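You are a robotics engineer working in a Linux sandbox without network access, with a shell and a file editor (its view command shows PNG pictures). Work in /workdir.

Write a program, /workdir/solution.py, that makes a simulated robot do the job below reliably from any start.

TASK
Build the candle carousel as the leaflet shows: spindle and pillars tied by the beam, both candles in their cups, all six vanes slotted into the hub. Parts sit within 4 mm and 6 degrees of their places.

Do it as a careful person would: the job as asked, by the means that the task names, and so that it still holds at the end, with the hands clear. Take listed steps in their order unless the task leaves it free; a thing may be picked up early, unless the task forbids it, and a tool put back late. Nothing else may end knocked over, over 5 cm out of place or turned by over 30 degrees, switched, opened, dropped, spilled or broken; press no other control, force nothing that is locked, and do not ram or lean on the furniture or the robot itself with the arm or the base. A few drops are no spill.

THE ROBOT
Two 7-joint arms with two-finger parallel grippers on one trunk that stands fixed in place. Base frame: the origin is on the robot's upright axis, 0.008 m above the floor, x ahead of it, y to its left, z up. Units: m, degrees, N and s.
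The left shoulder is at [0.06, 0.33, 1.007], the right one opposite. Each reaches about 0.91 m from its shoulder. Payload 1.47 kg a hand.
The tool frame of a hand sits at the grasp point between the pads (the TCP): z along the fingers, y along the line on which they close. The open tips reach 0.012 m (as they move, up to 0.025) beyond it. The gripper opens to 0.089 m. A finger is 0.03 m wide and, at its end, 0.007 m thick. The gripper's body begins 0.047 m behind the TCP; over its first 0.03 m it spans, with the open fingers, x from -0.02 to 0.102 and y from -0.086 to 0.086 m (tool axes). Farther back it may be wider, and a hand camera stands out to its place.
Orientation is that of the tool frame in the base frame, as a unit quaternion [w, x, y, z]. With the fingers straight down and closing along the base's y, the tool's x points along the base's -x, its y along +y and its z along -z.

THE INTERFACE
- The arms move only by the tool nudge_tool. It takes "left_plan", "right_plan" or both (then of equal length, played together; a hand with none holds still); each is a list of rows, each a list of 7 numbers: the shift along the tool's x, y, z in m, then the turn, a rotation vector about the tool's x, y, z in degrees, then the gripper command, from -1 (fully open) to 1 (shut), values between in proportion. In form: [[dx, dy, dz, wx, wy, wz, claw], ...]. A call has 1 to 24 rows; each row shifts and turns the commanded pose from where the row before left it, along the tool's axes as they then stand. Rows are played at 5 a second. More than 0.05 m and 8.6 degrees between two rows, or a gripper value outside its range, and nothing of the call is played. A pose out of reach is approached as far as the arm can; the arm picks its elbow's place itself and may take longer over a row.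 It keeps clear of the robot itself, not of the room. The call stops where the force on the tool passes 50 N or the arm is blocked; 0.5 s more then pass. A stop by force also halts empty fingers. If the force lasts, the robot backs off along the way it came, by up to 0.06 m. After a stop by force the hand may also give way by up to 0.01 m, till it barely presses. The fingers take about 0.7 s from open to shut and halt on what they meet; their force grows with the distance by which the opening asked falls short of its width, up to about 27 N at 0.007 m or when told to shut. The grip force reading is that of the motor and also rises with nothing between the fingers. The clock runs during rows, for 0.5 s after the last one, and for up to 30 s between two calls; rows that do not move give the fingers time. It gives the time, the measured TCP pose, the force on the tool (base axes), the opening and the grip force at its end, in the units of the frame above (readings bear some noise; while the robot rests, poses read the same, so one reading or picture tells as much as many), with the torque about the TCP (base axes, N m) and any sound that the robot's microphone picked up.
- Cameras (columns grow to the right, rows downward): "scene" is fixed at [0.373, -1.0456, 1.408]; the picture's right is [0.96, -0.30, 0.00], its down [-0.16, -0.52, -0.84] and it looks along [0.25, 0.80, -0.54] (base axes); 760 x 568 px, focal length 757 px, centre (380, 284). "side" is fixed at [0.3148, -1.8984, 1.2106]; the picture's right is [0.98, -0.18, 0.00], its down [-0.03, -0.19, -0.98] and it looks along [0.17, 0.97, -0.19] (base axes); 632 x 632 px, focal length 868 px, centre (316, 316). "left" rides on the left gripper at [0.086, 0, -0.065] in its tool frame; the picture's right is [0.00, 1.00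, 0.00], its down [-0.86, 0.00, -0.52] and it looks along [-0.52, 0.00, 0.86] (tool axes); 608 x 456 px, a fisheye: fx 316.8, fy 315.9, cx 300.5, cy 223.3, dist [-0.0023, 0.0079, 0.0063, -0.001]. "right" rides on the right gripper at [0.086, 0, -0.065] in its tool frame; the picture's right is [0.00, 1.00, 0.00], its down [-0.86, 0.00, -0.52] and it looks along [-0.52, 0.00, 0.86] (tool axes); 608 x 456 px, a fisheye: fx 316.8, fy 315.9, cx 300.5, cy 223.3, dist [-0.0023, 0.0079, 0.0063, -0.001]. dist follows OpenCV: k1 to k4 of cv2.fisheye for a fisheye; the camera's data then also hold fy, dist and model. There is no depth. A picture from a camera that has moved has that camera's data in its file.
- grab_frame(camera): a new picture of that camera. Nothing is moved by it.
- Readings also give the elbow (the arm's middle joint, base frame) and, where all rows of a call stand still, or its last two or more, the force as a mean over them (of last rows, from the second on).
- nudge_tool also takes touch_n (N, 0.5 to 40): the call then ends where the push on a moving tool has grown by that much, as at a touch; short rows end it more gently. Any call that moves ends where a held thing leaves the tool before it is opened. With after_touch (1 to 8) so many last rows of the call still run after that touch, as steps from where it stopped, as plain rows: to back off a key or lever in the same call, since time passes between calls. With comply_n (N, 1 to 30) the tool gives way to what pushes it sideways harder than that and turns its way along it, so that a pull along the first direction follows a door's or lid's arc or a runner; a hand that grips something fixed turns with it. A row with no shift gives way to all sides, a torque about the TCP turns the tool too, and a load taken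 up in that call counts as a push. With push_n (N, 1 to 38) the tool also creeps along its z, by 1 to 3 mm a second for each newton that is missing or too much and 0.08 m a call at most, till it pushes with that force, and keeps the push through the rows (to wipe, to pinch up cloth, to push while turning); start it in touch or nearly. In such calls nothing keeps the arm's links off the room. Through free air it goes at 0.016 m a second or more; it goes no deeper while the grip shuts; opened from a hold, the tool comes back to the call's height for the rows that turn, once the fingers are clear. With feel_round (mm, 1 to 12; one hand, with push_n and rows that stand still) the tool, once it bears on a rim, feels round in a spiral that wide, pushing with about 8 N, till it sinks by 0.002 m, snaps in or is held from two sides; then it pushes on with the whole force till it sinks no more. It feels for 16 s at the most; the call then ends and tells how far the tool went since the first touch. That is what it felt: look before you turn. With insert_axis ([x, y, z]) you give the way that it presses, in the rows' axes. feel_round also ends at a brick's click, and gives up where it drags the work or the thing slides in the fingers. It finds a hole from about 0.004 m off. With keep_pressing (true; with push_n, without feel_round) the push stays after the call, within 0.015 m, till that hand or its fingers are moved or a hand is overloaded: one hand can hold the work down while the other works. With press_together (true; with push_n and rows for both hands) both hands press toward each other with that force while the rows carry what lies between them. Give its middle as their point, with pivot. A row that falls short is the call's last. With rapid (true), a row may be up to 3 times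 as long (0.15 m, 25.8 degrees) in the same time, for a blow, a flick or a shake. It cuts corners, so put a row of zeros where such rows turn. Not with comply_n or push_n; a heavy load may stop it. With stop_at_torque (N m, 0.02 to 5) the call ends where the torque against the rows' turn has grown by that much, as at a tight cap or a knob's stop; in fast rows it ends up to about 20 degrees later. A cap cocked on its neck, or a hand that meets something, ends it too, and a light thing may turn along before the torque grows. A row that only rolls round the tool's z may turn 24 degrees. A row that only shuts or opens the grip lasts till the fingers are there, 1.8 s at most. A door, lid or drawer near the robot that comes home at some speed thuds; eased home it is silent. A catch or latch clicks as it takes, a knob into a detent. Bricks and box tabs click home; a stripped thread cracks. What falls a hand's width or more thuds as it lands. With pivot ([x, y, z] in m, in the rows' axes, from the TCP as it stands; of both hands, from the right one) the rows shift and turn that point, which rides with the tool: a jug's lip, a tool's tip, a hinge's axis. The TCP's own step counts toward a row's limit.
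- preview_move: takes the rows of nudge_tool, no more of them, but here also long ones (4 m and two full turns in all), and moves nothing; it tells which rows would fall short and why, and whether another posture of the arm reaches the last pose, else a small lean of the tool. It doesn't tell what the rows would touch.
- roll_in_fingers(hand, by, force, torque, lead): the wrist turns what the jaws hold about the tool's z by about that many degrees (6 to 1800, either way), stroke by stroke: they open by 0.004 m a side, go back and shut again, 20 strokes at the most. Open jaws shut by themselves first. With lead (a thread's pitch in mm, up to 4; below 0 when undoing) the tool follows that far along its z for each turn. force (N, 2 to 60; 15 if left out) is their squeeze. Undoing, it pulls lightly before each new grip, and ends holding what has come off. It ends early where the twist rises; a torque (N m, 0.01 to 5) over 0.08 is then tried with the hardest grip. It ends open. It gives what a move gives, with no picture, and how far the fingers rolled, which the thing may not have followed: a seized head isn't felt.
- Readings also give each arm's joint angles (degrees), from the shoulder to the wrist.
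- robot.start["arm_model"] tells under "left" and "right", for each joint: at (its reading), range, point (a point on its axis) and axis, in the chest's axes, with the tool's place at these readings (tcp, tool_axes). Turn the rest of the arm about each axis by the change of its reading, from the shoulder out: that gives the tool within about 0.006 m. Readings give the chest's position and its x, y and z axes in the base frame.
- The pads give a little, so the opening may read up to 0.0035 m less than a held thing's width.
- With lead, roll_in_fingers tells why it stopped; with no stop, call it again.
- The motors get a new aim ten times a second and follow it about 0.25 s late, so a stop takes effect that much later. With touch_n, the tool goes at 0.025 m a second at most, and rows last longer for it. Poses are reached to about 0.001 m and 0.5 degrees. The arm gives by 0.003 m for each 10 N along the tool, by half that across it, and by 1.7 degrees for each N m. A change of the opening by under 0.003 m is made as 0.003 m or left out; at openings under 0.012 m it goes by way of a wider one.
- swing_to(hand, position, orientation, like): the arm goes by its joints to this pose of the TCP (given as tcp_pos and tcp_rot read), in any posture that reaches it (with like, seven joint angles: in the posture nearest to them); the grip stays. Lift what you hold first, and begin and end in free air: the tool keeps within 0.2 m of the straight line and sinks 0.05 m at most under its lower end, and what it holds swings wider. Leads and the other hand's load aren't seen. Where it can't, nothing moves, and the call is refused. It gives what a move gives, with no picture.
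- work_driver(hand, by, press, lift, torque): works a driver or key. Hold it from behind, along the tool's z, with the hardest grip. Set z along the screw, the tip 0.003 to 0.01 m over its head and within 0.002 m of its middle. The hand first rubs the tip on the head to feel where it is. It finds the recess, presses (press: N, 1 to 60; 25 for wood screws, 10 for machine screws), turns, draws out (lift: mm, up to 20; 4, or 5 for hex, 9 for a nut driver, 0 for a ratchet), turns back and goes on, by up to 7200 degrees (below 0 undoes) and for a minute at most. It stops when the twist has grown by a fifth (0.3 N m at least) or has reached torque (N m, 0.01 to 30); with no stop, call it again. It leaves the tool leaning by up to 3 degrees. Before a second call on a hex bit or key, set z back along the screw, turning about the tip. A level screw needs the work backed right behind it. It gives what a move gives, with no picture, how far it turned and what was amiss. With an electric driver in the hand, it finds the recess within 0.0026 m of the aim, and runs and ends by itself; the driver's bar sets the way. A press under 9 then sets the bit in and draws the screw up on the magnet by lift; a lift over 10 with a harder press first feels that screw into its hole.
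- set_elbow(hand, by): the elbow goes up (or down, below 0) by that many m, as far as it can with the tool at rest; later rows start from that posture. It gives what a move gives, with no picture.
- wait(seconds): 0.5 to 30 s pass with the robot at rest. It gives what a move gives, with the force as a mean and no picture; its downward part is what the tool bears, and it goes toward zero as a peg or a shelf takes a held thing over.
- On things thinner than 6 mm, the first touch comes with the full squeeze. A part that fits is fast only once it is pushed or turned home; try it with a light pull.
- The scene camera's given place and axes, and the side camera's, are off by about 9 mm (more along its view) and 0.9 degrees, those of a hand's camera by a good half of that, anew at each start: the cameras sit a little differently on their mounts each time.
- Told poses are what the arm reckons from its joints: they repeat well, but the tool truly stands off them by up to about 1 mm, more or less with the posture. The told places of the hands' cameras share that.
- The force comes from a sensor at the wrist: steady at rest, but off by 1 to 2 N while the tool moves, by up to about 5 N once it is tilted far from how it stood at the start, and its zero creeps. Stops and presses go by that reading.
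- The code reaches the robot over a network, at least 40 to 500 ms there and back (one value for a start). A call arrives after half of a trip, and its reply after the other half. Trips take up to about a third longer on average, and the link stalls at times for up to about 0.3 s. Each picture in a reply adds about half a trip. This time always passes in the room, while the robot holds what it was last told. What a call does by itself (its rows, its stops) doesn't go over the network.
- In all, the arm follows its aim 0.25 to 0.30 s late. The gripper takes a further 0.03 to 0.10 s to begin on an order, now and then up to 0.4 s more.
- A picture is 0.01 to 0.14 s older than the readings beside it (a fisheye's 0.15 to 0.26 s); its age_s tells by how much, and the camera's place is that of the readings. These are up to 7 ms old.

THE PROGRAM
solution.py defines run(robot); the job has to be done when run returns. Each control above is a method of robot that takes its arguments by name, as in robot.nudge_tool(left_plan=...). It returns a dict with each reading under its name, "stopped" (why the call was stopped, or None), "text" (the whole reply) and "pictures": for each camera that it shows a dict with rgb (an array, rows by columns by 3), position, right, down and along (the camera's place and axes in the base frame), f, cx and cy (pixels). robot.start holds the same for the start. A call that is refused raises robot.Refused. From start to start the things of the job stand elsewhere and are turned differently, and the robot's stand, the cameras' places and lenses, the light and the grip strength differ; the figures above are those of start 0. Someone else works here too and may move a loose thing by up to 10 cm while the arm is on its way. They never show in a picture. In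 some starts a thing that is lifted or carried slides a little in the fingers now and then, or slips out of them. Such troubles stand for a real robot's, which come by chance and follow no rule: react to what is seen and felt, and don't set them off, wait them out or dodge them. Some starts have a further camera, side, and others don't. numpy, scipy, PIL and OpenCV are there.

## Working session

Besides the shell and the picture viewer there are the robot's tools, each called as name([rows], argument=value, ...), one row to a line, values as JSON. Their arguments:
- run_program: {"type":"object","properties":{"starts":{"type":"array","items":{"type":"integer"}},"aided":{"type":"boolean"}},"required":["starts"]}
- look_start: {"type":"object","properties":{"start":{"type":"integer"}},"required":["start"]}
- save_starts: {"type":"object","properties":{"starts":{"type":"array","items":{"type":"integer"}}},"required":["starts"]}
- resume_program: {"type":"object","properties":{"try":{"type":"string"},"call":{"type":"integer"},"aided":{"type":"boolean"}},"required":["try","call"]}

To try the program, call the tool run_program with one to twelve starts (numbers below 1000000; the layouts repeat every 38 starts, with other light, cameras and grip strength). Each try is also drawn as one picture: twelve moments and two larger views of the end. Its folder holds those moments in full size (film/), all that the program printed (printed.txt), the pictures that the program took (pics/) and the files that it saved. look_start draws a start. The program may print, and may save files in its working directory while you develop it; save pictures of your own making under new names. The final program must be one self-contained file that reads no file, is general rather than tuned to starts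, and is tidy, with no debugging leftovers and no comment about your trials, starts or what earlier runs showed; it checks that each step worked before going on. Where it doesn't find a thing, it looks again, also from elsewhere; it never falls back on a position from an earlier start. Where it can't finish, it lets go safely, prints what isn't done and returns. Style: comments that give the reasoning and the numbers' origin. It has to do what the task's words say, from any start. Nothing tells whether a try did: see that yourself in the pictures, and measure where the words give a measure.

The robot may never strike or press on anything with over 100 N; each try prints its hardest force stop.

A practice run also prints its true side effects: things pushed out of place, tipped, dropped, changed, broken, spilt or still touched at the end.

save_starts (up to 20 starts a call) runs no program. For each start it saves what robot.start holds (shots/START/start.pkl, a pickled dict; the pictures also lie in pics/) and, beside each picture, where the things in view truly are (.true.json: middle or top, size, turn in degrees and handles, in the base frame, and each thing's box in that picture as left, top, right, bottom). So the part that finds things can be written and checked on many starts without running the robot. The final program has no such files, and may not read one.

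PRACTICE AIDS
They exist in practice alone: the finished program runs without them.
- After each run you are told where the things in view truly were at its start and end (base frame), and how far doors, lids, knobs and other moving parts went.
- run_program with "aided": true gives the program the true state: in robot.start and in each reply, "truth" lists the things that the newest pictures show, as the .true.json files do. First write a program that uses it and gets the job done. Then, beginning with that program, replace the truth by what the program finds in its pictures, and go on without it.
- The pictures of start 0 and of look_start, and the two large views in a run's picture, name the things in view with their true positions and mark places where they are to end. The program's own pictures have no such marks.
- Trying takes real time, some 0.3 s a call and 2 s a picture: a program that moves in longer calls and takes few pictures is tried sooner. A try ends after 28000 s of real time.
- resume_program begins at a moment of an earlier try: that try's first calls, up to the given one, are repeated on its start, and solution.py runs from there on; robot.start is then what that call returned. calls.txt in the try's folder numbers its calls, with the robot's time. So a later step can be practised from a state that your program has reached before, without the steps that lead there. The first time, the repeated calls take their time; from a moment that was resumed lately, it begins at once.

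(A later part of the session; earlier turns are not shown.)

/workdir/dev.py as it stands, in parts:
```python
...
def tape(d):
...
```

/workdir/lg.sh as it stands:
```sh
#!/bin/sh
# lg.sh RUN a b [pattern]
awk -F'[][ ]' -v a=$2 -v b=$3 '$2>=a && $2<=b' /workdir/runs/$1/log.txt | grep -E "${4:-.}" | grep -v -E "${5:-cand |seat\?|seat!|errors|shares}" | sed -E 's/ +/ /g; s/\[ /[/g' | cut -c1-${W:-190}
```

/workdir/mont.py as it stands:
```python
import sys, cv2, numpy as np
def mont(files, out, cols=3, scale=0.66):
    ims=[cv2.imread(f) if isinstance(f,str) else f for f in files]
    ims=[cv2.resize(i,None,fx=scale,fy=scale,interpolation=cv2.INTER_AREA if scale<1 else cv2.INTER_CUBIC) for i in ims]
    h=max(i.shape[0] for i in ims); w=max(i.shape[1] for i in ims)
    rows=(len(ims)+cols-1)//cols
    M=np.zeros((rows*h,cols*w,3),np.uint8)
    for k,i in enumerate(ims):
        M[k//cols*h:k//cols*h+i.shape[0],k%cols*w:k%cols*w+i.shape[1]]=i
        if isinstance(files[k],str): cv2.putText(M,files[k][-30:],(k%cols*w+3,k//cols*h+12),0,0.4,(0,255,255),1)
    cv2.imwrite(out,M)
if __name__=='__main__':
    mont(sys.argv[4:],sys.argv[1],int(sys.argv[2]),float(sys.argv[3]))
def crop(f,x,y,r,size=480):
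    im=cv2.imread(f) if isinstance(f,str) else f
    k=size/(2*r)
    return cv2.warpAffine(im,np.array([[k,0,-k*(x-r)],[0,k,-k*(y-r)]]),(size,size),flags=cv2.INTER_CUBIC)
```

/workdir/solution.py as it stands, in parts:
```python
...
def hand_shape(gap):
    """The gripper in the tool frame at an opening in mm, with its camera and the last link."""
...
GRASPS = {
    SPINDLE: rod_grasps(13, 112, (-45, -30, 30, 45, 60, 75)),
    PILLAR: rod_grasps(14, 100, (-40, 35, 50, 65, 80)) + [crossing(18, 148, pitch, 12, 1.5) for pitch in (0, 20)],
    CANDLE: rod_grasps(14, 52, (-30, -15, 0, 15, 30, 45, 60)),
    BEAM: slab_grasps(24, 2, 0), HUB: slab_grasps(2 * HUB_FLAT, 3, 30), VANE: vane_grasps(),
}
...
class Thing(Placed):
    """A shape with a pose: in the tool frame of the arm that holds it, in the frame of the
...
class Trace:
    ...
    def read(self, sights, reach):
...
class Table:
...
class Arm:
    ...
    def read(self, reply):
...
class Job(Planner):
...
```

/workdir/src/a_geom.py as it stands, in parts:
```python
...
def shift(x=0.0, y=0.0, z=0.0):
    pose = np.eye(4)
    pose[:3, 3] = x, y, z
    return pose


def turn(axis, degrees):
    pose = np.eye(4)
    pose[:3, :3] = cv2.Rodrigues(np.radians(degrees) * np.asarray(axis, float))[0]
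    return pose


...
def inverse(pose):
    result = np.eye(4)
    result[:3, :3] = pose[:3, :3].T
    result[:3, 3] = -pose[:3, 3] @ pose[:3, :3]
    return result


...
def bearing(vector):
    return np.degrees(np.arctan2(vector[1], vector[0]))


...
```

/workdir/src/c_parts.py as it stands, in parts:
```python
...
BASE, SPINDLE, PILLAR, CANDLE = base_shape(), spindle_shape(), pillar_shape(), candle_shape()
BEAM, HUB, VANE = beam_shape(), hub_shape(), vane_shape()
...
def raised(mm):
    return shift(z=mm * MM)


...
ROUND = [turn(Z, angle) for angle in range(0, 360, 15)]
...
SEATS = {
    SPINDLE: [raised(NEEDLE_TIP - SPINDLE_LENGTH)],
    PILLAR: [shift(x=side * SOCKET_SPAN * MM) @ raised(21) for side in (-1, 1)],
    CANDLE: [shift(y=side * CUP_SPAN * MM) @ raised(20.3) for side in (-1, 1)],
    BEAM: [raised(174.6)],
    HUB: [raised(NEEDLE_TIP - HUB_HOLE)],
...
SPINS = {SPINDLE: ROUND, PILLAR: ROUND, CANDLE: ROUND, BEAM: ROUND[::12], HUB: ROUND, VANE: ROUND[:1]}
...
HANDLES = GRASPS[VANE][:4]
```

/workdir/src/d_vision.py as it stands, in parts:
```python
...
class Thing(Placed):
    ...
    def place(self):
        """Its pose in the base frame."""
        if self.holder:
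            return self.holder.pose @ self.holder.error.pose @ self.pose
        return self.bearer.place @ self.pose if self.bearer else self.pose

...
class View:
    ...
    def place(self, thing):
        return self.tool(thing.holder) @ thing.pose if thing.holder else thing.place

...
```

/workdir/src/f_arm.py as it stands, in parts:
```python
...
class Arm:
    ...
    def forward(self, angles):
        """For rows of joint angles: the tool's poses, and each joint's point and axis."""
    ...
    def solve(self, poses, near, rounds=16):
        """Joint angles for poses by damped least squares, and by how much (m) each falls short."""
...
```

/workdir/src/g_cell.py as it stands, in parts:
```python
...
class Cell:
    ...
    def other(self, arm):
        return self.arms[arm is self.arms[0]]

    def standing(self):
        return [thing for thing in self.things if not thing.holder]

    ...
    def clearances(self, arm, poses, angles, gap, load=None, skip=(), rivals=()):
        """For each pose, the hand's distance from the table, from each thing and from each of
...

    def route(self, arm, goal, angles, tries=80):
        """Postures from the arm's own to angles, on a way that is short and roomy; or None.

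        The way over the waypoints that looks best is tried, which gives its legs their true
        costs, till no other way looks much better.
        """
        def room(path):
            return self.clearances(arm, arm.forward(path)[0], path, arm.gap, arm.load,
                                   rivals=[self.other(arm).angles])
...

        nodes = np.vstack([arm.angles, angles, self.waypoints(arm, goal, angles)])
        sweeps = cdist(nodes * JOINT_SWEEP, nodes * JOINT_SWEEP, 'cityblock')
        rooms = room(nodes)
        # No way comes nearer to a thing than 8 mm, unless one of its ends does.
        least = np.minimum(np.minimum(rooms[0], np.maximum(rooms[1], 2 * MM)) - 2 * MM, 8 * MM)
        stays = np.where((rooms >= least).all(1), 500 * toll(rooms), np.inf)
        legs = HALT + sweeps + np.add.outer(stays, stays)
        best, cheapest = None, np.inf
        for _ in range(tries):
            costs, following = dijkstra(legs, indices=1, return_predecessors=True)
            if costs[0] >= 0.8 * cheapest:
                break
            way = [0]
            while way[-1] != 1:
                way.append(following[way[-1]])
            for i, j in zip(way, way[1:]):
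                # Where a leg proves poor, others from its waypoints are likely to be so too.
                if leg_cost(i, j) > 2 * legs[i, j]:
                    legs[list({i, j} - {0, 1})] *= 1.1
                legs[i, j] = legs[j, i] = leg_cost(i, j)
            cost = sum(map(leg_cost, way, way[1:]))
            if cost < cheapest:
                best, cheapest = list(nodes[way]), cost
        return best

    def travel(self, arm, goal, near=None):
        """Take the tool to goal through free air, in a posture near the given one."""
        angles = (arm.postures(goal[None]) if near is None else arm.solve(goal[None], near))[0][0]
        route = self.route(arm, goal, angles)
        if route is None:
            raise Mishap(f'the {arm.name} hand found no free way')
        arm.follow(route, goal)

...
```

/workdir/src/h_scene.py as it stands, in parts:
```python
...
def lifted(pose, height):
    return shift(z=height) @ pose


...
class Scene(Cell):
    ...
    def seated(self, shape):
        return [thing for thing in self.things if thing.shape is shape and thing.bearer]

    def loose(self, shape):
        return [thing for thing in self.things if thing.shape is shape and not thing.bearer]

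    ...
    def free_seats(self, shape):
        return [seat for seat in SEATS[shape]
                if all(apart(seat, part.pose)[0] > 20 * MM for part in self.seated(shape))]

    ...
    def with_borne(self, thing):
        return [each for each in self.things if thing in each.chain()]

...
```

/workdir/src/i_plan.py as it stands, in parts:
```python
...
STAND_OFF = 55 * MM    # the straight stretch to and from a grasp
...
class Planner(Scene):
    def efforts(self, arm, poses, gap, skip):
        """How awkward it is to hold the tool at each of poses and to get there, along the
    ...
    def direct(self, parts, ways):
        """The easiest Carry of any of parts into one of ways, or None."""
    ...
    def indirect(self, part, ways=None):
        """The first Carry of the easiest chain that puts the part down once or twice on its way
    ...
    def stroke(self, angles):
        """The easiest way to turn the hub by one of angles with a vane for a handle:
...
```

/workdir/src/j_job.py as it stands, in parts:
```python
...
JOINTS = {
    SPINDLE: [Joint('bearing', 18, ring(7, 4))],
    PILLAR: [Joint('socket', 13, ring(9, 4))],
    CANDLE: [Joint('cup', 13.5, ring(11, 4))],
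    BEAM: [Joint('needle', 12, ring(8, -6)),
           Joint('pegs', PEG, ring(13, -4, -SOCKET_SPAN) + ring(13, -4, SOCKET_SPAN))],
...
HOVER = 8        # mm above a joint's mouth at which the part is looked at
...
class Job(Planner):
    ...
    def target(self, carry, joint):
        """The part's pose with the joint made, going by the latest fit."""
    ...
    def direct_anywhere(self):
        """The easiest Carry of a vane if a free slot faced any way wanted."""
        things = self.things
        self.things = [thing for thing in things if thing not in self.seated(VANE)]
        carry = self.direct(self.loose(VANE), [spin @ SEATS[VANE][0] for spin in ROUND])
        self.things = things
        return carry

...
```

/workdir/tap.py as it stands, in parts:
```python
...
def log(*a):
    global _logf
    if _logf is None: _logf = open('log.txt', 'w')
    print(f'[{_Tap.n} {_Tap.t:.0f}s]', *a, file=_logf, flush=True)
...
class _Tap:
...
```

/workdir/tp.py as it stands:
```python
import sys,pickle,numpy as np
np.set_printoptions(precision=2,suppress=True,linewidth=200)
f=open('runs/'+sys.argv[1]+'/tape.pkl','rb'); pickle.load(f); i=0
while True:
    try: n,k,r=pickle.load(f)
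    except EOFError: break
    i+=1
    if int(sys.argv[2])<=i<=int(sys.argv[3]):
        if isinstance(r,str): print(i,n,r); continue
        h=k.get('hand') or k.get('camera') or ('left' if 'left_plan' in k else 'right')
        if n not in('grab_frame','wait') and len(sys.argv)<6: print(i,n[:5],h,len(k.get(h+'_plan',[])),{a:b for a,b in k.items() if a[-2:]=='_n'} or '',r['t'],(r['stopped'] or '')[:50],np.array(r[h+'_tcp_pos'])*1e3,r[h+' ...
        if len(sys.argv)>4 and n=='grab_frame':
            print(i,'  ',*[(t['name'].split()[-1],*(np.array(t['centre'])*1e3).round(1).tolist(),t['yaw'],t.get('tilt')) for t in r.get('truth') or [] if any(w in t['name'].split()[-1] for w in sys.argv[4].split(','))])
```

```bash
cd /workdir && cat > pk2.py <<'E'
import sys,glob,re,numpy as np
for run in sorted(sum((glob.glob(f'runs/{a}_*') for a in sys.argv[2:]),[])):
    out=[]
    for l in open(run+'/log.txt'):
        if 'PLAN' in l: plan=l.split()[:1]+l.split()[3:7]; out=[]
        m=re.search(r'peck (\w+) \[(.*?)\] \[(.*?)\] left (\S+)',l)
        if m: out.append('(%.1f %.1f|%.1f)'%(*(np.array(m[2].split(),float)+np.array(m[3].split(),float)),float(m[4])))
        if 'PLACED' in l and len(out)>=int(sys.argv[1]) and plan[1]!='beam': print(run[5:],*plan,*out)
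E
python3 pk2.py 2 021
```

```text
021_start0 [60 pillar left 0.17 35 (0.4 0.2|11.7) (-0.0 -0.1|0.2)
021_start0 [101 pillar left 0.01 65 (0.4 0.4|11.6) (-0.3 0.3|0.6)
021_start0 [185 candle right 0.13 60 (0.5 -0.2|12.6) (0.1 0.2|0.6)
021_start0 [1556 vane right 1.18 35 (-0.0 0.2|9.0) (0.1 -0.1|-1.6)
021_start1 [63 pillar left 0.09 35 (0.0 0.2|11.0) (-0.1 0.6|11.7) (0.0 0.2|12.0) (0.1 0.6|12.0) (-0.9 0.6|0.4)
021_start1 [145 pillar left 0.1 35 (0.3 -0.1|0.6) (0.2 -0.3|12.7) (-0.1 -0.3|0.1)
021_start1 [196 candle right 1.52 45 (0.7 -0.3|12.7) (0.5 -0.1|13.2) (0.2 0.0|13.0) (0.3 0.1|13.5) (0.2 0.0|0.7)
021_start1 [268 candle left 0.06 60 (0.4 -0.3|12.5) (0.0 0.2|0.3)
021_start3 [27 spindle left 0.02 60 (0.3 -0.2|15.5) (0.6 0.2|-0.5)
021_start3 [109 pillar right 0.12 35 (0.1 -0.3|11.2) (0.2 0.0|0.7)
021_start3 [193 candle right 0.07 60 (0.4 0.2|12.9) (0.1 0.2|12.8) (0.5 0.2|13.1) (0.5 -0.2|13.4) (0.1 -0.4|13.5) (0.9 -0.0|13.8) (0.2 -0.0|13.0) (-0.1 -0.4|1.5)
021_start3 [728 vane right 1.24 35 (0.1 -0.1|9.9) (0.1 -0.5|11.1) (-0.1 0.1|11.3) (-0.1 -0.1|10.9) (-0.5 -0.1|11.3) (0.5 -0.2|-0.9)
021_start4 [61 pillar left 0.15 65 (0.3 0.0|11.1) (0.5 -0.7|11.7) (0.7 -0.2|10.9) (0.9 -0.1|10.8) (0.4 0.3|11.7) (0.9 -0.3|0.1)
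021_start4 [146 pillar left 0.1 35 (0.1 -0.1|0.7) (-0.1 -0.3|1.3)
021_start4 [930 vane right 0.83 35 (0.3 -0.4|10.3) (-0.0 -0.1|10.9) (-0.4 -0.6|11.0) (-0.1 0.7|11.0) (-0.8 0.4|11.1) (0.3 -0.7|-0.6)
021_start6 [61 pillar right 0.15 35 (-0.0 0.7|11.4) (-0.2 -0.0|0.8)
021_start6 [142 candle left 0.26 0 (0.3 -0.1|12.8) (-0.1 0.2|0.4) (0.2 -0.4|11.7) (-0.1 0.0|0.4)
021_start7 [63 pillar left 0.12 35 (-0.9 0.0|11.2) (0.3 -0.2|11.6) (-0.5 -0.3|11.2) (-0.5 -0.2|11.8) (-0.6 0.3|-0.1)
021_start7 [173 candle left 0.23 0 (-0.2 -0.1|12.3) (-0.1 -0.1|0.6)
```

View /workdir/runs/021_start3/zoom218.jpg

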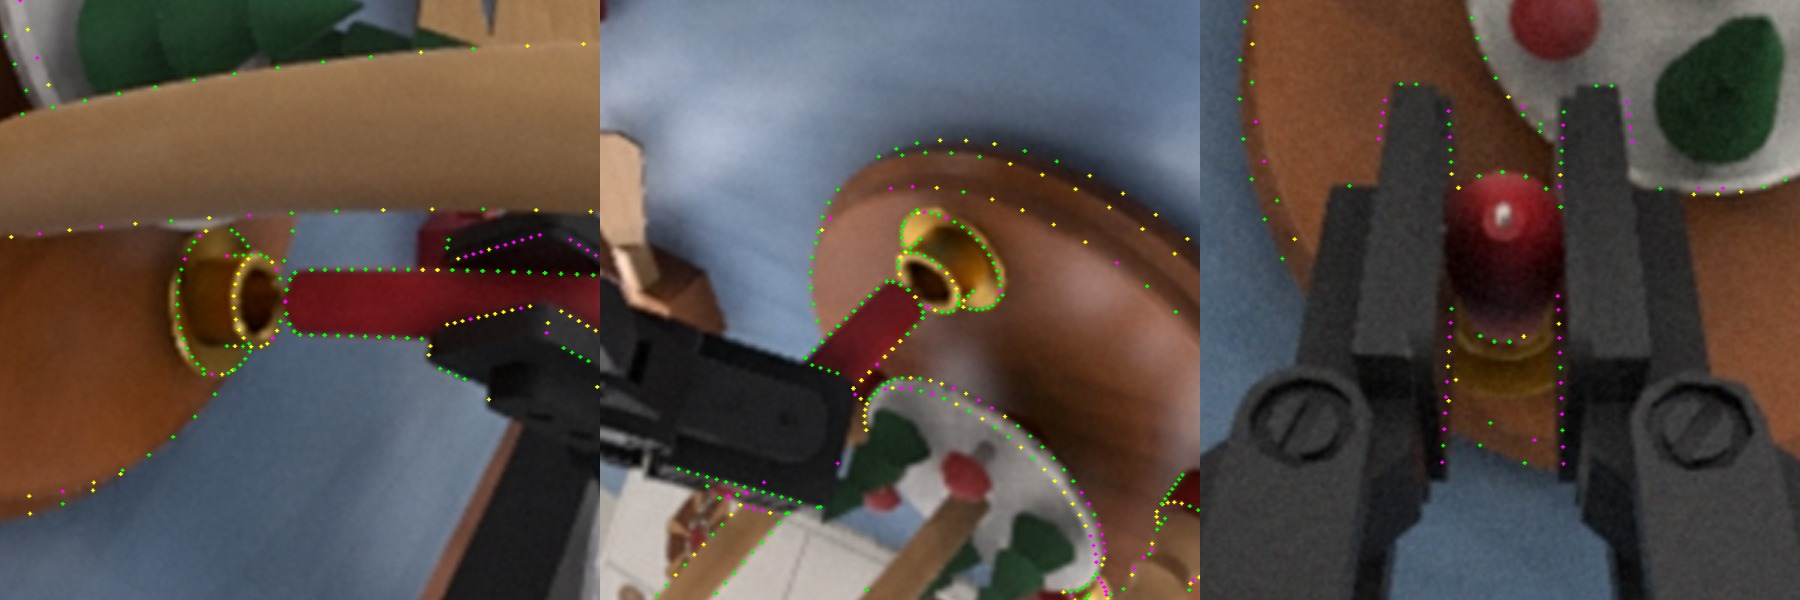

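```bash
cd /workdir && W=150 ./lg.sh 021_start5 20 190 . 'cand |seat|errors|shares|base '; python3 tp.py 021_start5 28 165 spindle 2>&1 | cut -c1-170 | grep -E "spindle|touch|stopped|^3[0-9]" | head -40
```

```text
[26 45s] SURVEY 6 [('ba', 780, 128, 762), ('le', 952, -224, 875), ('bl', 690, 406, 753), ('ra', 755, -191, 755), ('sp', 673, 669, 842), ('pi', 690, 37
[26 45s] PLAN spindle left 0.0 30 [-29. 33. -0. 101. -2. 16. 3.] True [16. 40. 0. 85. 1. 24. -2.]
[31 74s] pre-grasp spindle 0.84 80 [-0.8 -0.77 0.01 0.02 -0. 0. ]
[33 80s] gap 12.8 [0. 0.2 -0.1]
[34 83s] MISHAP spindle 1 of 1 the spindle slipped out of the left hand
[63 128s] SURVEY 6 [('ba', 779, 128, 762), ('le', 952, -224, 875), ('bl', 689, 406, 754), ('ra', 755, -191, 755), ('sp', 865, 820, 842), ('pi', 689, 3
[63 128s] MISHAP spindle 1 of 1 no hand can bring the spindle to its place
[81 181s] SURVEY 4 [('ba', 780, 127, 762), ('le', 952, -224, 875), ('bl', 690, 406, 753), ('ra', 755, -191, 755), ('sp', 918, -324, 830), ('pi', 690, 
[81 181s] PLAN spindle right 2.18 45 [-4. 64. 1. 52. 43. 29. -18.] True [33. 55. -0. 66. -10. 14. 13.]
[86 201s] pre-grasp spindle 0.29 69 [1.53 -1.7 1.13 0.04 -0.15 0. ]
[86 201s] MISHAP spindle 1 of 1 the spindle is not where it was
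[111 242s] SURVEY 6 [('ba', 780, 128, 762), ('le', 952, -224, 875), ('bl', 690, 406, 754), ('ra', 755, -191, 755), ('sp', 819, -52, 829), ('pi', 690, 
[111 242s] PLAN spindle left 0.44 30 [23. 62. 2. 61. -64. 9. 98.] True [16. 40. 0. 85. 1. 24. -2.]
[119 272s] pre-grasp spindle 0.59 55 [1.91 -0.63 -0.92 0.48 -0.65 -0. ]
[121 278s] gap 0.0 [0. -0.8 -0.5]
[122 280s] MISHAP spindle 1 of 1 the fingers shut to 0.0 mm on the spindle
[155 339s] SURVEY 6 [('ba', 780, 128, 762), ('le', 952, -224, 875), ('bl', 690, 406, 753), ('ra', 755, -191, 755), ('sp', 880, -308, 830), ('pi', 689,
[155 339s] PLAN spindle right 0.05 45 [-3. 67. -3. 76. -25. -40. 11.] True [33. 61. -0. 59. -9. 16. 12.]
[161 365s] pre-grasp spindle 0.45 57 [-0.45 -0.41 0.15 0.2 -0.06 0. ]
[161 365s] MISHAP spindle 1 of 1 the spindle is not where it was
[183 406s] SURVEY 4 [('ba', 780, 127, 762), ('le', 952, -224, 875), ('bl', 690, 406, 754), ('ra', 755, -191, 755), ('sp', 843, -42, 829), ('pi', 689, 
[183 406s] END real 620 cpu 116
31    ('spindle', 673.0, 667.0, 842.0, -54.0, 0)
32 nudge left 14 {'touch_n': 4} 78.7  [667.8 664.8 864.4] [0.0, 0.1, 0.0] 28.7 [-28, 33, -1, 101, 0, 16, 2] 
33 nudge left 1  80.2  [667.8 664.8 864.5] [0.0, 0.2, -0.1] 12.8 [-28, 33, -1, 101, 0, 16, 2] 
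34 nudge left 9  82.9  [667.6 665.3 908.8] [-0.2, 0.0, -0.1] 4.8 [-28, 29, -2, 99, 0, 22, 2] 
35 swing left 0  84.8  [ 567.1  520.3 1081.3] [0.3, 0.1, -0.6] 4.8 [-24, -6, 3, 114, 3, 48, -6] 
36 swing left 0  86.7  [ 390.   390.  1146.9] [0.4, -0.1, -0.8] 4.8 [-13, -42, 0, 129, 5, 73, -14] 
37 nudge left 1  88.5  [ 390.1  389.9 1147. ] [0.4, -0.1, 0.1] 88.7 [-13, -42, 0, 129, 5, 73, -14] 
38 swing left 0  90.9  [ 400.   500.3 1097.3] [0.1, -0.1, 0.1] 88.7 [-42, -28, 1, 127, 25, 74, -76] 
40    ('spindle', -812.0, 328.0, 90.0, -76.0, 29)
44    ('spindle', -813.0, 329.0, 90.0, -76.0, 29)
48    ('spindle', -812.0, 329.0, 90.0, -76.0, 29)
53    ('spindle', -812.0, 329.0, 90.0, -76.0, 29)
57    ('spindle', -812.0, 329.0, 90.0, -76.0, 29)
61    ('spindle', -813.0, 329.0, 90.0, -76.0, 29)
66    ('spindle', -812.0, 329.0, 90.0, -76.0, 29)
70    ('spindle', -812.0, 329.0, 90.0, -76.0, 29)
75    ('spindle', -812.0, 329.0, 90.0, -76.0, 28)
79    ('spindle', -813.0, 329.0, 90.0, -76.0, 29)
86    ('spindle', -812.0, 329.0, 90.0, -76.0, 29)
91    ('spindle', -812.0, 329.0, 90.0, -76.0, 29)
94    ('spindle', -812.0, 329.0, 90.0, -76.0, 29)
97    ('spindle', -812.0, 329.0, 90.0, -76.0, 29)
103    ('spindle', -812.0, 329.0, 90.0, -76.0, 29)
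106    ('spindle', -812.0, 329.0, 90.0, -76.0, 29)
109    ('spindle', -812.0, 329.0, 90.0, -76.0, 29)
119    ('spindle', -812.0, 329.0, 90.0, -76.0, 29)
120 nudge left 15 {'touch_n': 4} 276.9  [806.1 -46.9 847.2] [0.1, -0.7, -0.6] 28.7 [24, 62, 1, 61, -66, 9, 100] 
132    ('spindle', -812.0, 329.0, 90.0, -76.0, 29)
136    ('spindle', -811.0, 329.0, 91.0, -76.0, 28)
140    ('spindle', -812.0, 329.0, 90.0, -76.0, 29)
145    ('spindle', -811.0, 329.0, 90.0, -76.0, 28)
149    ('spindle', -812.0, 329.0, 90.0, -76.0, 29)
153    ('spindle', -812.0, 329.0, 90.0, -76.0, 29)
161    ('spindle', -812.0, 329.0, 90.0, -76.0, 29)
```

View /workdir/runs/021_start5/film.png

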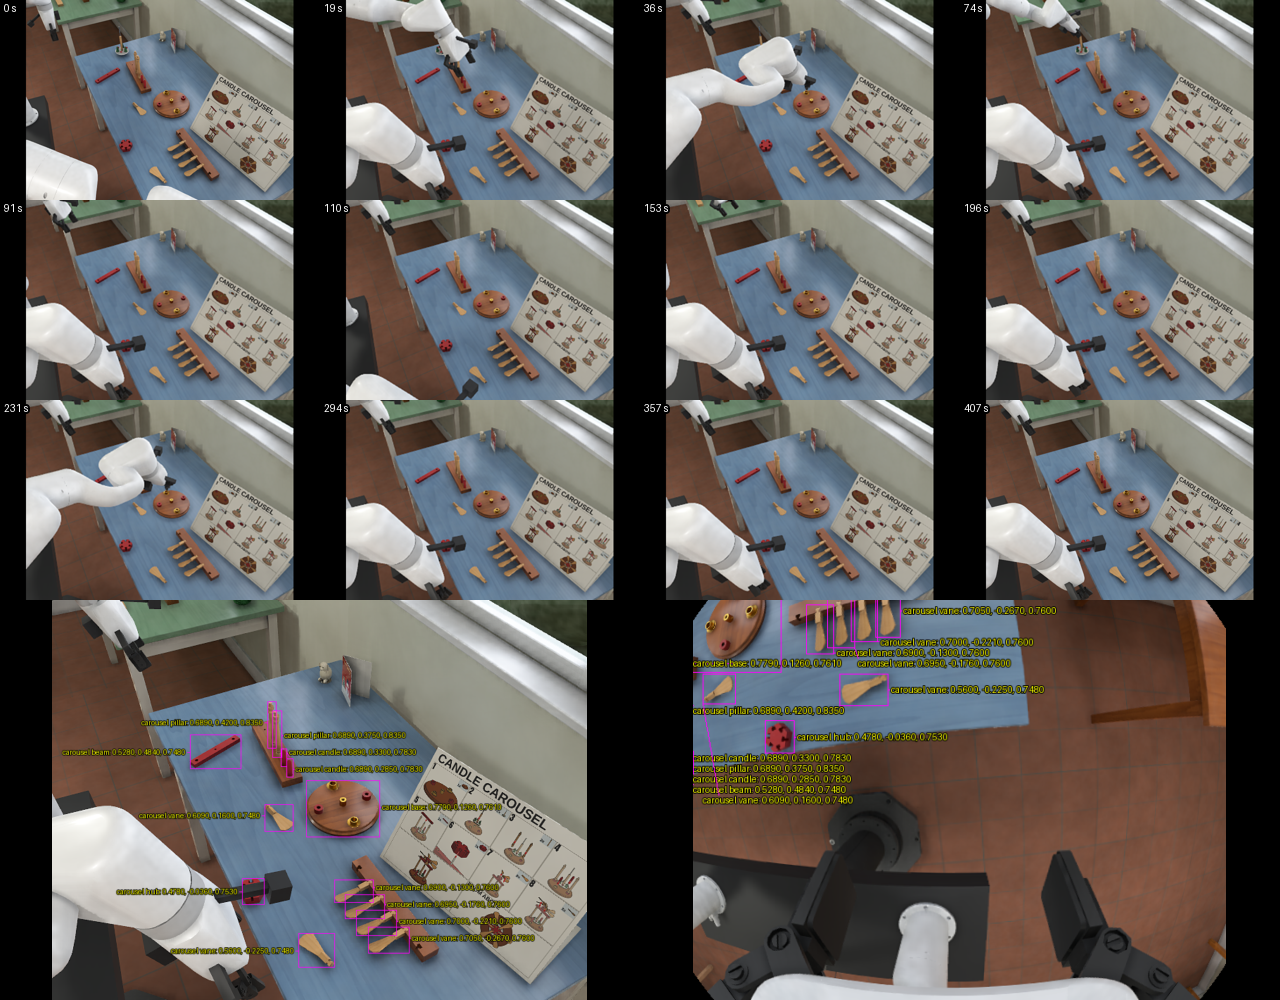

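```bash
cd /workdir && cat > sl.py <<'E'
import sys,glob,re,numpy as np
for run in sorted(sum((glob.glob(f'runs/{a}_*') for a in sys.argv[1:]),[])):
    name=None
    try: L=open(run+'/log.txt').readlines()
    except: continue
    for l in L:
        if 'PLAN' in l: name=l.split()[3]; pl=l.split()[3:7]
        if 'peck' in l: name=None
        if 'slipped' in l or 'shifted' in l: print(run[5:],l.strip())
        m=re.search(r'measured (\w+) (\[.*?\]) \[(.*?)\]',l)
        if m and m[1]==name:
            v=np.array(m[3].split(),float)
            if np.abs(v[:3]).max()>2.5 or np.abs(v[3:]).max()>2.5: print(run[5:],l.split()[0],*pl,m[2],v)
E
python3 sl.py 00? 01? 021; grep -h sound -r runs/021_start5/calls.txt | head -3; python3 - <<'E'
import pickle
f=open('/workdir/runs/021_start5/tape.pkl','rb'); pickle.load(f)
for i in range(1,38):
    n,k,r=pickle.load(f)
    if i in(34,37): print(i,[k for k in r if not k.startswith(('left','right'))],r['stopped'],'|',r['text'][:150],'...',r['text'][-200:])
E
```

```text
014_start0 [31 77s] MISHAP the spindle slipped out of the left hand
014_start0 [62 151s] MISHAP the spindle slipped out of the left hand
014_start3 [304 candle left 0.6 45 ['0.78 38', '0.67 33', '0.76 14'] [-1.18  0.26  3.09  0.31  0.03  0.  ]
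021_start0 [1284 vane right 0.69 42 ['0.85 37', '0.91 95', '0.52 26'] [-0.43 -0.18 -0.77 -0.34  8.1   0.16]
021_start0 [1496 vane right 0.92 42 ['0.84 85', '0.86 81', '0.81 18'] [-0.72 -0.15  0.46 -0.31  3.48 -0.06]
021_start5 [34 83s] MISHAP spindle 1 of 1 the spindle slipped out of the left hand
021_start7 [561 vane right 1.18 35 ['0.83 81', '0.89 52', '0.73 23'] [-2.25 -0.39 -3.09  0.05 -0.36  0.26]
34 ['stopped', 'text', 't', 'chest position', 'chest axes', 'truth', 'pictures'] None | t: 82.9
left_tcp_pos: [0.6676, 0.6653, 0.9088]
left_tcp_rot: [-0.066, 0.933, 0.251, 0.25]
left_ft_force: [-0.2, 0.0, -0.1]
left_torque: [0.01, -0.02,  ... t_elbow: [-0.094, -0.2961, 1.2591]
left joints allow a turn about the tool's z of: [210.0, -210.0]
chest position: [0.0, 0.0002, 1.0069]
chest axes: [[1.0, 0.0, 0.0], [0.0, 1.0, 0.0], [0.0, 0.0, 1.0]]
37 ['stopped', 'text', 't', 'chest position', 'chest axes', 'heard', 'truth', 'pictures'] None | t: 88.5
left_tcp_pos: [0.3901, 0.3899, 1.147]
left_tcp_rot: [0.0, 0.985, 0.002, 0.174]
left_ft_force: [0.4, -0.1, 0.1]
left_mean force: [0.39, -0.09,  ... 591]
left joints allow a turn about the tool's z of: [230.0, -250.0]
chest position: [0.0, 0.0002, 1.0069]
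chest axes: [[1.0, 0.0, 0.0], [0.0, 1.0, 0.0], [0.0, 0.0, 1.0]]
heard: thud, thud, thud, thud
```

```bash
cd /workdir && export W=170; ./lg.sh 021_start0 140 186 'PLAN|MISH|watch|gap|REFUS'; echo; ./lg.sh 021_start0 1290 1440 'PLA|MISH|TURN|turned|measured hub'; echo; ./lg.sh 021_start2 700 770 'PLA|MISH|watch|gap|REFUS|put'; echo;  ./lg.sh 021_start4 1090 1160 'PLA|MISH|watch|gap|REFUS|put'; echo;  ./lg.sh 021_start7 560 660 'PLA|MISH|watch|gap|REFUS|put'; echo; ./lg.sh 021_start6 232 275 'PLA|MISH|gap|pre-'; python3 tp.py 021_start6 238 250 beam q
```

```text
[142 256s] PLAN candle right 0.23 60 [36. 58. 5. 93. 18. -33. -15.] True [9. 36. -0. 145. -10. -61. 0.]
[153 281s] gap 14.0 [0.9 -0.3 -0.5]
[154 283s] MISHAP candle 1 of 2 the right hand found no free way
[185 334s] PLAN candle right 0.13 60 [-13. -42. -0. 129. 4. 73. -14.] True [9. 36. -0. 145. -10. -61. 0.]

[1297 2031s] measured hub ['0.71 130', '0.81 115', '0.96 75'] [-0.22 0.19 0.18 0.08 -0.3 -0.3 ] [0.23 0.23 0.14] 
[1303 2040s] measured hub ['0.77 109', '0.96 86'] [0.59 0.24 0.25 2.15 -2. 0.05] [0.3 0.28 0.2 ] 
[1308 2046s] measured hub ['0.88 111', '0.92 103'] [-0.15 -1.22 0.24 2.49 -1.95 0.36] [0.3 0.29 0.2 ] 
[1308 2046s] PLACED vane [-12.9 -22.19 15.89] [-0.19 -0.08 -0.21 -0.43 2.93 -0. ]
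[1308 2046s] PLAN vane right 0.7 42 [-2. 37. 3. 128. 10. -31. -6.] True [22. -8. -2. 140. -46. 11. 59.]
[1332 2106s] measured hub ['0.91 113', '0.67 123', '0.90 77'] [-0.04 -1.4 0.46 2.55 -2.15 -0.04] [0.24 0.23 0.14] 
[1339 2117s] measured hub ['0.77 95', '0.94 83'] [0.79 -1.68 0.25 0.86 -2.58 0.25] [0.29 0.32 0.21] 
[1344 2123s] measured hub ['0.70 107', '0.95 78'] [-0.81 0.13 0.41 -1.01 -3.02 -0.39] [0.28 0.31 0.2 ] 
[1344 2123s] PLACED vane [-13.07 22.06 15.73] [-0.22 0.29 -0.37 0.74 2.68 -0.12]
[1344 2123s] MISHAP vane 3 of 6 no hand can turn the hub
[1370 2174s] MISHAP vane 3 of 6 no hand can turn the hub
[1392 2222s] MISHAP vane 3 of 6 no hand can turn the hub
[1418 2280s] TURN right 0.86 58 38 0.3333333333333333
[1424 2302s] measured hub ['0.93 118'] [0.17 -0.83 -0.11 2.1 -2.19 0.07] [0.41 0.36 0.31] 
[1427 2314s] turned None [0.6 0.4 -0.3] [-0. -0. 0.]
[1431 2318s] measured hub ['0.94 113'] [0.75 -1.33 -0.03 1.81 -2.23 0.11] [0.39 0.36 0.33] 
[1431 2318s] PLAN vane right 0.67 42 [-11. 38. -5. 127. -18. -31. 11.] True [40. 30. 0. 80. -35. 89. 122.]

[711 1140s] PLACED vane [-12.78 -22.18 16.19] [-0.25 0.03 0.09 0.03 3.85 -0.1 ]
[711 1140s] PLAN vane right 2.57 0 [-10. 22. 0. 121. 7. 42. 34.] False [21. 25. -0. 117. -9. 41. -62.]
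[720 1167s] gap 16.299999999999997 [0.2 0. 0. ]
[723 1175s] put down [0.14 -0.38 0.66]
[727 1179s] PLAN vane left 1.13 42 [39. 52. -3. 109. -34. -42. -25.] True [12. 15. 0. 103. 48. 54. -97.]
[738 1204s] gap 12.200000000000001 [-0.5 0. 2.5]
[739 1206s] MISHAP vane 5 of 6 the left hand found no free way
[740 1212s] MISHAP looking the left hand found no free way
[743 1227s] REFUSED swing_to it found no way there; nothing moved
[767 1262s] PLAN vane left 0.62 42 [-13. -42. -0. 129. 4. 73. -13.] True [12. 15. 0. 103. 48. 53. -97.]
[770 1279s] watch 4.08 [99.62 -172.55 17.43] [4. 45. -0. 64. 71. 100. 20.]

[1095 1929s] PLACED vane [-12.56 -22.04 15.52] [-0.49 0.14 -0.58 1.1 2.36 -0.17]
[1095 1929s] PLAN vane right 2.45 -25 [-27. 10. -0. 143. -2. 46. -1.] False [-6. 2. 1. 156. 39. 30. 50.]
[1105 1957s] gap 16.7 [-0.1 0.8 1. ]
[1109 1967s] put down [-0.19 -0.23 0.72]
[1113 1971s] PLAN vane left 1.02 42 [66. 57. 2. 102. 10. -37. -47.] True [30. 35. -0. 72. 36. 93. -117.]
[1124 1998s] gap 12.200000000000001 [1.2 1.2 2.6]
[1125 2001s] MISHAP vane 5 of 6 the left hand found no free way
[1154 2056s] PLAN vane left 0.57 42 [-13. -42. -0. 129. 4. 73. -14.] True [30. 36. -0. 71. 36. 93. -117.]
[1158 2074s] watch 4.8 [-95.63 -165.64 58.47] [-6. -17. 0. 137. 56. 74. 121.]

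[572 1097s] PLACED vane [-25.51 -0.04 16.1 ] [-0.34 0.04 -0. 0. 3.14 0.03]
[572 1097s] PLAN vane left 2.4 -25 [47. 31. -1. 113. -31. 25. -111.] False [55. 41. -0. 91. -11. 65. -29.]
[575 1117s] MISHAP vane 6 of 6 the left hand found no free way
[605 1166s] PLAN vane left 2.41 -25 [47. 31. -1. 113. -31. 25. -110.] False [55. 41. -0. 91. -11. 65. -29.]
[613 1202s] gap 16.299999999999997 [0.6 -0.1 0.5]
[617 1212s] put down [0.31 -0.13 0.6 ]
[621 1216s] PLAN vane left 1.03 42 [46. 43. -1. 140. -16. -61. -41.] True [10. 29. -0. 80. 36. 88. -117.]
[629 1236s] gap 12.0 [0.6 -0.1 0.6]
[630 1239s] MISHAP vane 6 of 6 the left hand found no free way
[654 1290s] PLAN vane left 0.56 42 [-13. -42. -0. 129. 4. 73. -14.] True [10. 28. -0. 81. 36. 87. -117.]
[658 1306s] watch 4.56 [-86.6 -150. 100. ] [31. -7. 6. 148. -19. -22. 97.]

[232 377s] PLACED candle [-0.17 71.32 21.39] [0.1 0.35 1.09 0.32 0.77 -0. ]
[232 377s] PLAN beam left 0.29 0 [8. 20. -0. 127. 0. 33. 52.] True [43. 3. -0. 117. -0. 60. 20.]
[240 393s] pre-grasp beam 0.95 59 [-0.65 -0.04 0.57 -0. 0.01 -0.04]
[242 398s] gap 0.0 [0.2 -0.3 0.1]
[243 400s] MISHAP beam 1 of 1 the fingers shut to 0.0 mm on the beam
[274 449s] PLAN beam left 0.3 0 [9. 28. -0. 114. -0. 38. 53.] True [43. 3. -0. 117. -0. 60. 20.]
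240    ('beam', 531.0, 260.0, 754.0, 44.0, 0)
250    ('beam', 584.0, 245.0, 754.0, 43.0, 0)
```

```bash
cd /workdir && ls runs/021_start7 | grep -v jpg; ls runs/021_start7/pics | head -8; cat t14.py; head -5 runs/021_start7/calls.txt; df -h /workdir | tail -1; du -sh runs
```

```text
calls.txt
film
film.png
log.txt
pics
printed.txt
solution.py
tape.pkl
000_left.json
000_left.png
000_right.json
000_right.png
000_scene.json
000_scene.png
000_side.json
000_side.png
# replay a survey from a run: run first_call last_call (mounts from the first survey)
import dev
from dev import *
dev.log=lambda *a:None
d='runs/'+sys.argv[1]
st,calls=tape(d); R=types.SimpleNamespace(start=st); J=Job(R)
def views(a,b):
    V=[]
    for n,k,rep in calls[a-1:b]:
        if n=='wait': R.wait=lambda seconds,rep=rep:rep
        if n=='grab_frame':
            R.grab_frame=lambda camera:fill(rep); arm=[a for a in J.arms if a.name==k['camera']][0]; arm.error=Placed(np.eye(4)); V+=J.look(arm)
    return V
J.read_survey(views(1,24))
if __name__=='__main__':
    dev.log=lambda *a:print(*a) if a[0] in('base','SURVEY','seat?') else None
    t0=time.time(); J.read_survey(views(int(sys.argv[2]),int(sys.argv[3]))); print(len(J.things),time.time()-t0)
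1 1.0 s nudge_tool
2 2.3 s nudge_tool
3 6.3 s swing_to
4 9.9 s swing_to
5 12.0 s swing_to
/dev/vda        252G  4.1G   78G   6% /
2.4G	runs
```

```bash
cd /workdir && cat dev.py; ls runs/021_start7/pics | wc -l; ls runs/021_start7/pics | tail -4; grep -c grab runs/021_start7/calls.txt; ls runs/021_start0/pics/*.png | wc -l; grep -c grab runs/021_start0/calls.txt
```

```text
import pickle,json,types,time,glob,sys,os
for f in sorted(glob.glob('/workdir/src/*.py')): exec(compile(open(f).read(),f,'exec'))
from mont import mont,crop
from truth import truth
np.set_printoptions(precision=2,suppress=True,linewidth=200)
def mmdeg(T): return untwist(T)*[1e3,1e3,1e3,57.3,57.3,57.3]
def fake(s): return types.SimpleNamespace(start=pickle.load(open(f'/workdir/shots/{s%38}/start.pkl','rb')))
def draw(view,things,box=None,others=(),size=600):
    tr=trace_all([view],things,others,2)
    px=[view.pixels(apply(view.place(t.thing),t.points)) for t in tr]
    if box is None:
        a=np.vstack(px) if px else np.array([[0,0],[608,456]]); c=(a.min(0)+a.max(0))/2; r=(a.max(0)-a.min(0)).max()/2+12; box=(c[0],c[1],r)
    x,y,r=box; k=size/2/r
    im=crop(view.picture['rgb'][...,::-1].copy(),x,y,r,size)
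    for t,p in zip(tr,px):
        pl,cl=t.nearest_edges(np.zeros(t.count))
        for q,e,c in zip(p,pl,cl):
            cv2.circle(im,tuple(int(v) for v in np.round((q-[x-r,y-r])*k*16)),int(np.clip(6*k,6,20)),(0,255,0) if abs(e)<.5 and c>.2 else (0,255,255) if abs(e)<1 and c>.1 else (255,0,255),-1,cv2.LINE_AA,4)
    return im
def tape(d):
    f=open(d+'/tape.pkl','rb'); start=pickle.load(f); out=[]
    pics=sorted((p for p in glob.glob(d+'/pics/*.png') if not os.path.basename(p).startswith('000')),key=lambda p:int(os.path.basename(p).split('_')[0]))
    while True:
        try: out.append(pickle.load(f))
        except EOFError: break
    js=[(json.load(open(p[:-3]+'json')),p) for p in pics]
    for n,k,r in out:
        if n=='grab_frame':
            for p in r['pictures'].values():
                while js and not np.allclose(js[0][0]['position'],p['position'],atol=2e-4): js.pop(0)
                p['file']=js.pop(0)[1] if js else None
    return start,out
def fill(rep):
    for p in rep.get('pictures',{}).values():
        if 'rgb' not in p: p['rgb']=(cv2.imdecode(p['png'],1) if 'png' in p else cv2.imread(p['file'])[...,::-1].copy())
    return rep
def views_of(d):
    start,calls=tape(d); R=types.SimpleNamespace(start=start); C=Cell(R); V=[]
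    for n,k,rep in calls:
        if n=='grab_frame':
            R.grab_frame=lambda camera:fill(rep); V+=C.look(*[a for a in C.arms if a.name==k['camera']])
        elif isinstance(rep,dict) and 't' in rep:
            for a in C.arms: a.read(rep)
    return C,V
def true_things(s):
    if isinstance(s,str):
        st,calls=tape(s); T=list({(t['name'],tuple(np.round(t['centre'],2))):t for r in [st]+[c[2] for c in calls] for t in r.get('truth') or []}.values())
    else: T=truth(s%38)
    tz=[t for t in T if 'base' in t['name']][0]['foot_top_z'][0]; out=[]
    for t in T:
        n=t['name'].split()[-1]; P=shift(*t['centre'])@turn(Z,t['yaw']); sh=globals().get(n.upper())
        if sh is None: continue
        if n=='vane': P=P@(turn(Y,3) if t['tilt']<10 else turn(Y,6.5)@turn(X,-33.3))@shift(-.0375)
        elif n=='spindle' and t['tilt']>10: P=shift(*t['centre'])@turn(Z,t['yaw'])@turn(Y,29.5)@shift(0,0,-.1)
        else: P=P@shift(0,0,-t['size'][2]/2)@turn(Z,90 if n=='rail' else 0)
        if P is not None: out.append(Thing(sh,P))
    return tz,out
314
770_right.json
770_right.png
773_right.json
773_right.png
153
428
424
```

```bash
cd /workdir && cat >> tap.py <<'E'
def dump_state(job, name):
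    arms = job.arms; T = list(job.things)
    T += [x for x in [job.base, job.leaflet] if x and x not in T]
    d = dict(n=len(job.things), things=[(t.shape.name, t.pose, arms.index(t.holder) if t.holder else None, T.index(t.bearer) if t.bearer in T else None) for t in T],
             arms=[dict(pose=a.pose, angles=a.angles, gap=a.gap, aim=a.aim, asked_gap=a.asked_gap, mount=a.mount.pose, error=a.error.pose, load=T.index(a.load) if a.load in T else None,
                        grasp=GRASPS[a.load.shape].index(a.grasp) if a.load and a.grasp in GRASPS[a.load.shape] else None) for a in arms],
             table=(job.table.height, job.table.outline), sway=job.sway)
    _pk.dump(d, open(name, 'wb'))
_init = Job.__init__
def _keep(self, robot): _Tap.job = self; _init(self, robot)
Job.__init__ = _keep
_log = log
def log(*a):
    _log(*a)
    if a[0] in ('MISHAP', 'PLAN', 'TURN', 'SURVEY'): dump_state(_Tap.job, f'{getattr(_Tap, "dir", ".")}/state{_Tap.n}{a[0][0]}.pkl')
E
cat > rp.py <<'E'
# replay a run offline with the run's own solution.py, dumping states; usage: rp.py RUN upto
import sys,os,pickle,glob,cv2,types
d='/workdir/runs/'+sys.argv[1]; upto=int(sys.argv[2])
src=open(d+'/solution.py').read().split('# ---- dev only ----')[0]+open('/workdir/tap.py').read()
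os.makedirs('/tmp/rp'+sys.argv[1],exist_ok=True); os.chdir('/tmp/rp'+sys.argv[1]); G={'__name__':'sol'}; exec(src,G); G['_Tap'].dir=d; G['snap']=lambda *a:None
class R:
    class Refused(Exception): pass
    def __init__(s):
        s.f=open(d+'/tape.pkl','rb'); s.start=pickle.load(s.f); s.i=0
        s.pics=sorted((p for p in glob.glob(d+'/pics/*.png') if not os.path.basename(p).startswith('000')),key=lambda p:int(os.path.basename(p).split('_')[0]))
    def __getattr__(s,name):
        def call(**k):
            s.i+=1
            if s.i>upto: os._exit(0)
            n,kk,r=pickle.load(s.f); assert n==name,(s.i,n,name)
            if isinstance(r,str): raise s.Refused(r)
            for p in r['pictures'].values(): p['rgb']=cv2.imread(s.pics.pop(0))[...,::-1].copy()
            return r
        return call
G['run'](R())
E
cat >> dev.py <<'E'
def log(*a): pass
def snap(*a): pass
def state(run,name):
    d='/workdir/runs/'+run; J=Job(types.SimpleNamespace(start=pickle.load(open(d+'/tape.pkl','rb')))); s=pickle.load(open(f'{d}/state{name}.pkl','rb'))
    T=[Thing(globals()[n.upper()],p,None if h is None else J.arms[h]) for n,p,h,b in s['things']]
    for t,(n,p,h,b) in zip(T,s['things']):
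        t.bearer=None if b is None else T[b]
        if n in('base','leaflet'): setattr(J,n,t)
    J.things=T[:s['n']]; J.table=Table(*s['table']); J.sway=s['sway']
    for a,e in zip(J.arms,s['arms']):
        for k in('pose','angles','gap','aim','asked_gap'): setattr(a,k,e[k])
        a.mount.pose=e['mount']; a.error.pose=e['error']; a.hand=Thing(hand_shape(round(a.gap,1)),np.eye(4),a)
        if e['load'] is not None: a.load=T[e['load']]; a.grasp=GRASPS[a.load.shape][e['grasp'] or 0]
    return J
E
export OMP_NUM_THREADS=1 OPENBLAS_NUM_THREADS=1; (timeout 570 python3 rp.py 021_start0 1345 & timeout 570 python3 rp.py 021_start7 631; wait); ls runs/021_start[07]/state*M.pkl; tail -qn1 /tmp/rp*/log.txt | cut -c1-100
```

```text
runs/021_start0/state1344M.pkl
runs/021_start0/state154M.pkl
runs/021_start0/state479M.pkl
runs/021_start0/state712M.pkl
runs/021_start0/state963M.pkl
runs/021_start7/state575M.pkl
runs/021_start7/state630M.pkl
[1344 2123s] MISHAP vane 3 of 6 no hand can turn the hub
[630 1239s] MISHAP vane 6 of 6 the left hand found no free way
```

```bash
cd /workdir && cat > t18.py <<'E'
from dev import *
def case(run,n,shape):
    J=state(run,n); parts=[p for p in J.loose(shape) if p.holder] or J.loose(shape)
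    seat=max(J.free_seats(shape), key=lambda pose: (J.base.pose @ pose)[0, 3])
    ways=J.free_seats(VANE) if shape is VANE else [seat@s for s in SPINS[shape]]
    c=J.direct(parts,ways) or J.indirect(parts[0],[spin @ SEATS[VANE][0] for spin in ROUND])
    if c.part.holder:
        f=JOINTS[shape][0]; goal=lifted(J.target(c,f)@raised(f.depth+HOVER)@inverse(c.part.pose),.03); near=c.end.angles
    else: goal=c.start.pose@c.grasp.pose@shift(z=-STAND_OFF); near=c.start.angles
    return J,c.arm,goal,c.arm.solve(goal[None],near)[0][0]
if __name__=='__main__':
  for a in (('021_start0','154M',CANDLE),('021_start7','575M',VANE),('021_start7','630M',VANE)):
    J,arm,goal,ang=case(*a); print(a[:2],arm.angles,ang,J.other(arm).angles)
    names=['table','trunk']+[t.shape.name for t in J.standing()]+['arm']
    for q in (arm.angles,ang):
        r=J.clearances(arm,arm.forward(q[None])[0],q[None],arm.gap,arm.load,rivals=[J.other(arm).angles])[0]; print([(n,round(v*1e3)) for n,v in zip(names,r) if v<.04])
    for tries in (20,80,200,600):
        t=time.time(); r=J.route(arm,goal,ang,tries); print(tries,r and len(r),round(time.time()-t,1))
    if r: print(np.round(r))
E
python3 t18.py
```

```text
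('021_start0', '154M') [ 39.5  51.5   0.   96.8  17.4 -29.1 -10.7] [  8.67  24.83  -0.13 148.83 -11.67 -53.8    1.54] [-12.8 -42.   -0.2 129.2   4.4  73.4 -13.4]
[('block', 25), ('candle', 30)]
[('base', 36), ('spindle', 27), ('pillar', 21)]
20 None 0.4
80 None 1.7
200 3 2.6
600 3 2.6
[[ 40.  52.   0.  97.  17. -29. -11.]
 [  8. -14.  -3. 119.   9.  40. -13.]
 [  9.  25.  -0. 149. -12. -54.   2.]]
('021_start7', '575M') [ -6.4  26.6  -0.8 109.2  82.7  90.7 134.9] [  47.92   22.89    0.66  116.32  -27.37   30.58 -112.93] [-12.6 -42.3  -0.3 129.6   4.4  73.  -13.4]
[('pillar', 30), ('beam', 26), ('vane', 39)]
[('vane', 33)]
20 None 0.6
80 None 2.1
200 4 4.4
600 4 4.4
[[  -6.   27.   -1.  109.   83.   91.  135.]
 [  -6.    3.   -0.  106.   65.   89.  115.]
 [  49.    2.    6.  101.  -16.   66. -124.]
 [  48.   23.    1.  116.  -27.   31. -113.]]
('021_start7', '630M') [ 43.5  33.4   1.4 145.  -16.9 -55.5 -41. ] [   9.45   28.22    0.03   73.85   36.31   93.66 -112.93] [-12.7 -42.2  -0.1 129.4   4.4  73.1 -13.7]
[]
[('hub', 37), ('vane', 39), ('vane', 38)]
20 None 1.0
80 None 4.1
200 3 10.6
600 3 14.2
[[  44.   33.    1.  145.  -17.  -56.  -41.]
 [  35.   -3.  -10.  120. -110.  -32.   50.]
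 [   9.   28.    0.   74.   36.   94. -113.]]
```

```bash
cd /workdir && cat > t19.py <<'E'
from t18 import *
import dev,inspect,textwrap
src=open('/workdir/src/g_cell.py').read(); src=textwrap.dedent(src[src.index('    def route('):src.index('    def travel(')])
src=src.replace('return best','return best,cheapest,_,first').replace('best, cheapest = None, np.inf','best, cheapest, first = None, np.inf, None').replace('best, cheapest = list(nodes[way]), cost','best, cheapest, first = list(nodes[way]), cost, _ if first is None else first')
cases=[case(*a) for a in (('021_start0','154M',CANDLE),('021_start7','575M',VANE),('021_start7','630M',VANE))]
for name,s in (('1.1',src),('1.3',src.replace('*= 1.1','*= 1.3')),('1.6',src.replace('*= 1.1','*= 1.6'))):
    exec(s,dev.__dict__); out=[]
    for J,arm,goal,ang in cases:
        t=time.time(); r=dev.route(J,arm,goal,ang,300); out.append((round(r[1]) if r[0] else None,r[2],r[3],round(time.time()-t,1)))
    print(name,out)
J=state('021_start0','1344M'); hub=J.seated(HUB)[0]
print('base',J.base.pose[:3,3],'vanes',[round(bearing(v.place[:,0])) for v in J.seated(VANE)],'free',[round(bearing((hub.place@s)[:,0])) for s in J.free_seats(VANE)],'beam',bearing(J.base.pose[:,0]),'leaflet',J.leaflet.pose[:3,3])
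a=J.direct_anywhere(); print(a.cost,bearing(a.end.pose[:,0]))
for s in J.free_seats(VANE): c=J.direct(J.loose(VANE),[s]); print(c and (c.cost,c.arm.name))
for ang in (-60,-30,-10,0,10,30,60): s=J.stroke([ang]); print(ang,s and (s[0],s[2].name))
rotor=J.with_borne(hub)
for arm in J.arms:
    print(arm.name,np.min([J.efforts(arm,np.array([J.base.pose@SEATS[HUB][0]@turn(Z,b-bearing(J.base.pose[:,0]))@SEATS[VANE][0]@g.pose for b in range(-180,180,15)]),g.gap,rotor)[0] for g in HANDLES],0).round(1))
E
python3 t19.py
```

```text
1.1 [(4592, 133, 80, 2.8), (3875, 176, 175, 6.7), (5251, 224, 122, 15.1)]
1.3 [(4592, 93, 64, 2.1), (3875, 159, 158, 6.7), (5251, 131, 76, 9.7)]
1.6 [(4592, 83, 63, 2.1), (5899, 152, 151, 5.6), (5251, 105, 67, 7.5)]
base [ 0.58 -0.13  0.73] vanes [-175, -54] free [66, 126, -114, 6] beam 4.367049939673665 leaflet [ 0.88 -0.41  0.73]
0.6556267444815304 -159.4246553360924
None
(np.float64(0.8197872904224905), 'right')
(np.float64(1.0071797733567847), 'right')
None
-60 (np.float64(0.4635868636037102), 'right')
-30 (np.float64(0.2790396648340774), 'right')
-10 (np.float64(0.1529447120124531), 'right')
0 (np.float64(0.1029447120124531), 'right')
10 (np.float64(0.17958038130792575), 'right')
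30 (np.float64(0.6851014230361735), 'right')
60 None
left [0.1 0.1 0.1 inf inf inf inf inf inf inf inf inf inf inf inf inf 0.9 0.1 0.1 0.1 0.  0.  0.  0.1]
right [0.1 0.  0.  0.1 0.1 0.1 0.1 0.1 0.1 inf inf inf inf inf inf inf inf inf 0.5 0.1 0.1 0.1 0.1 0.1]
```

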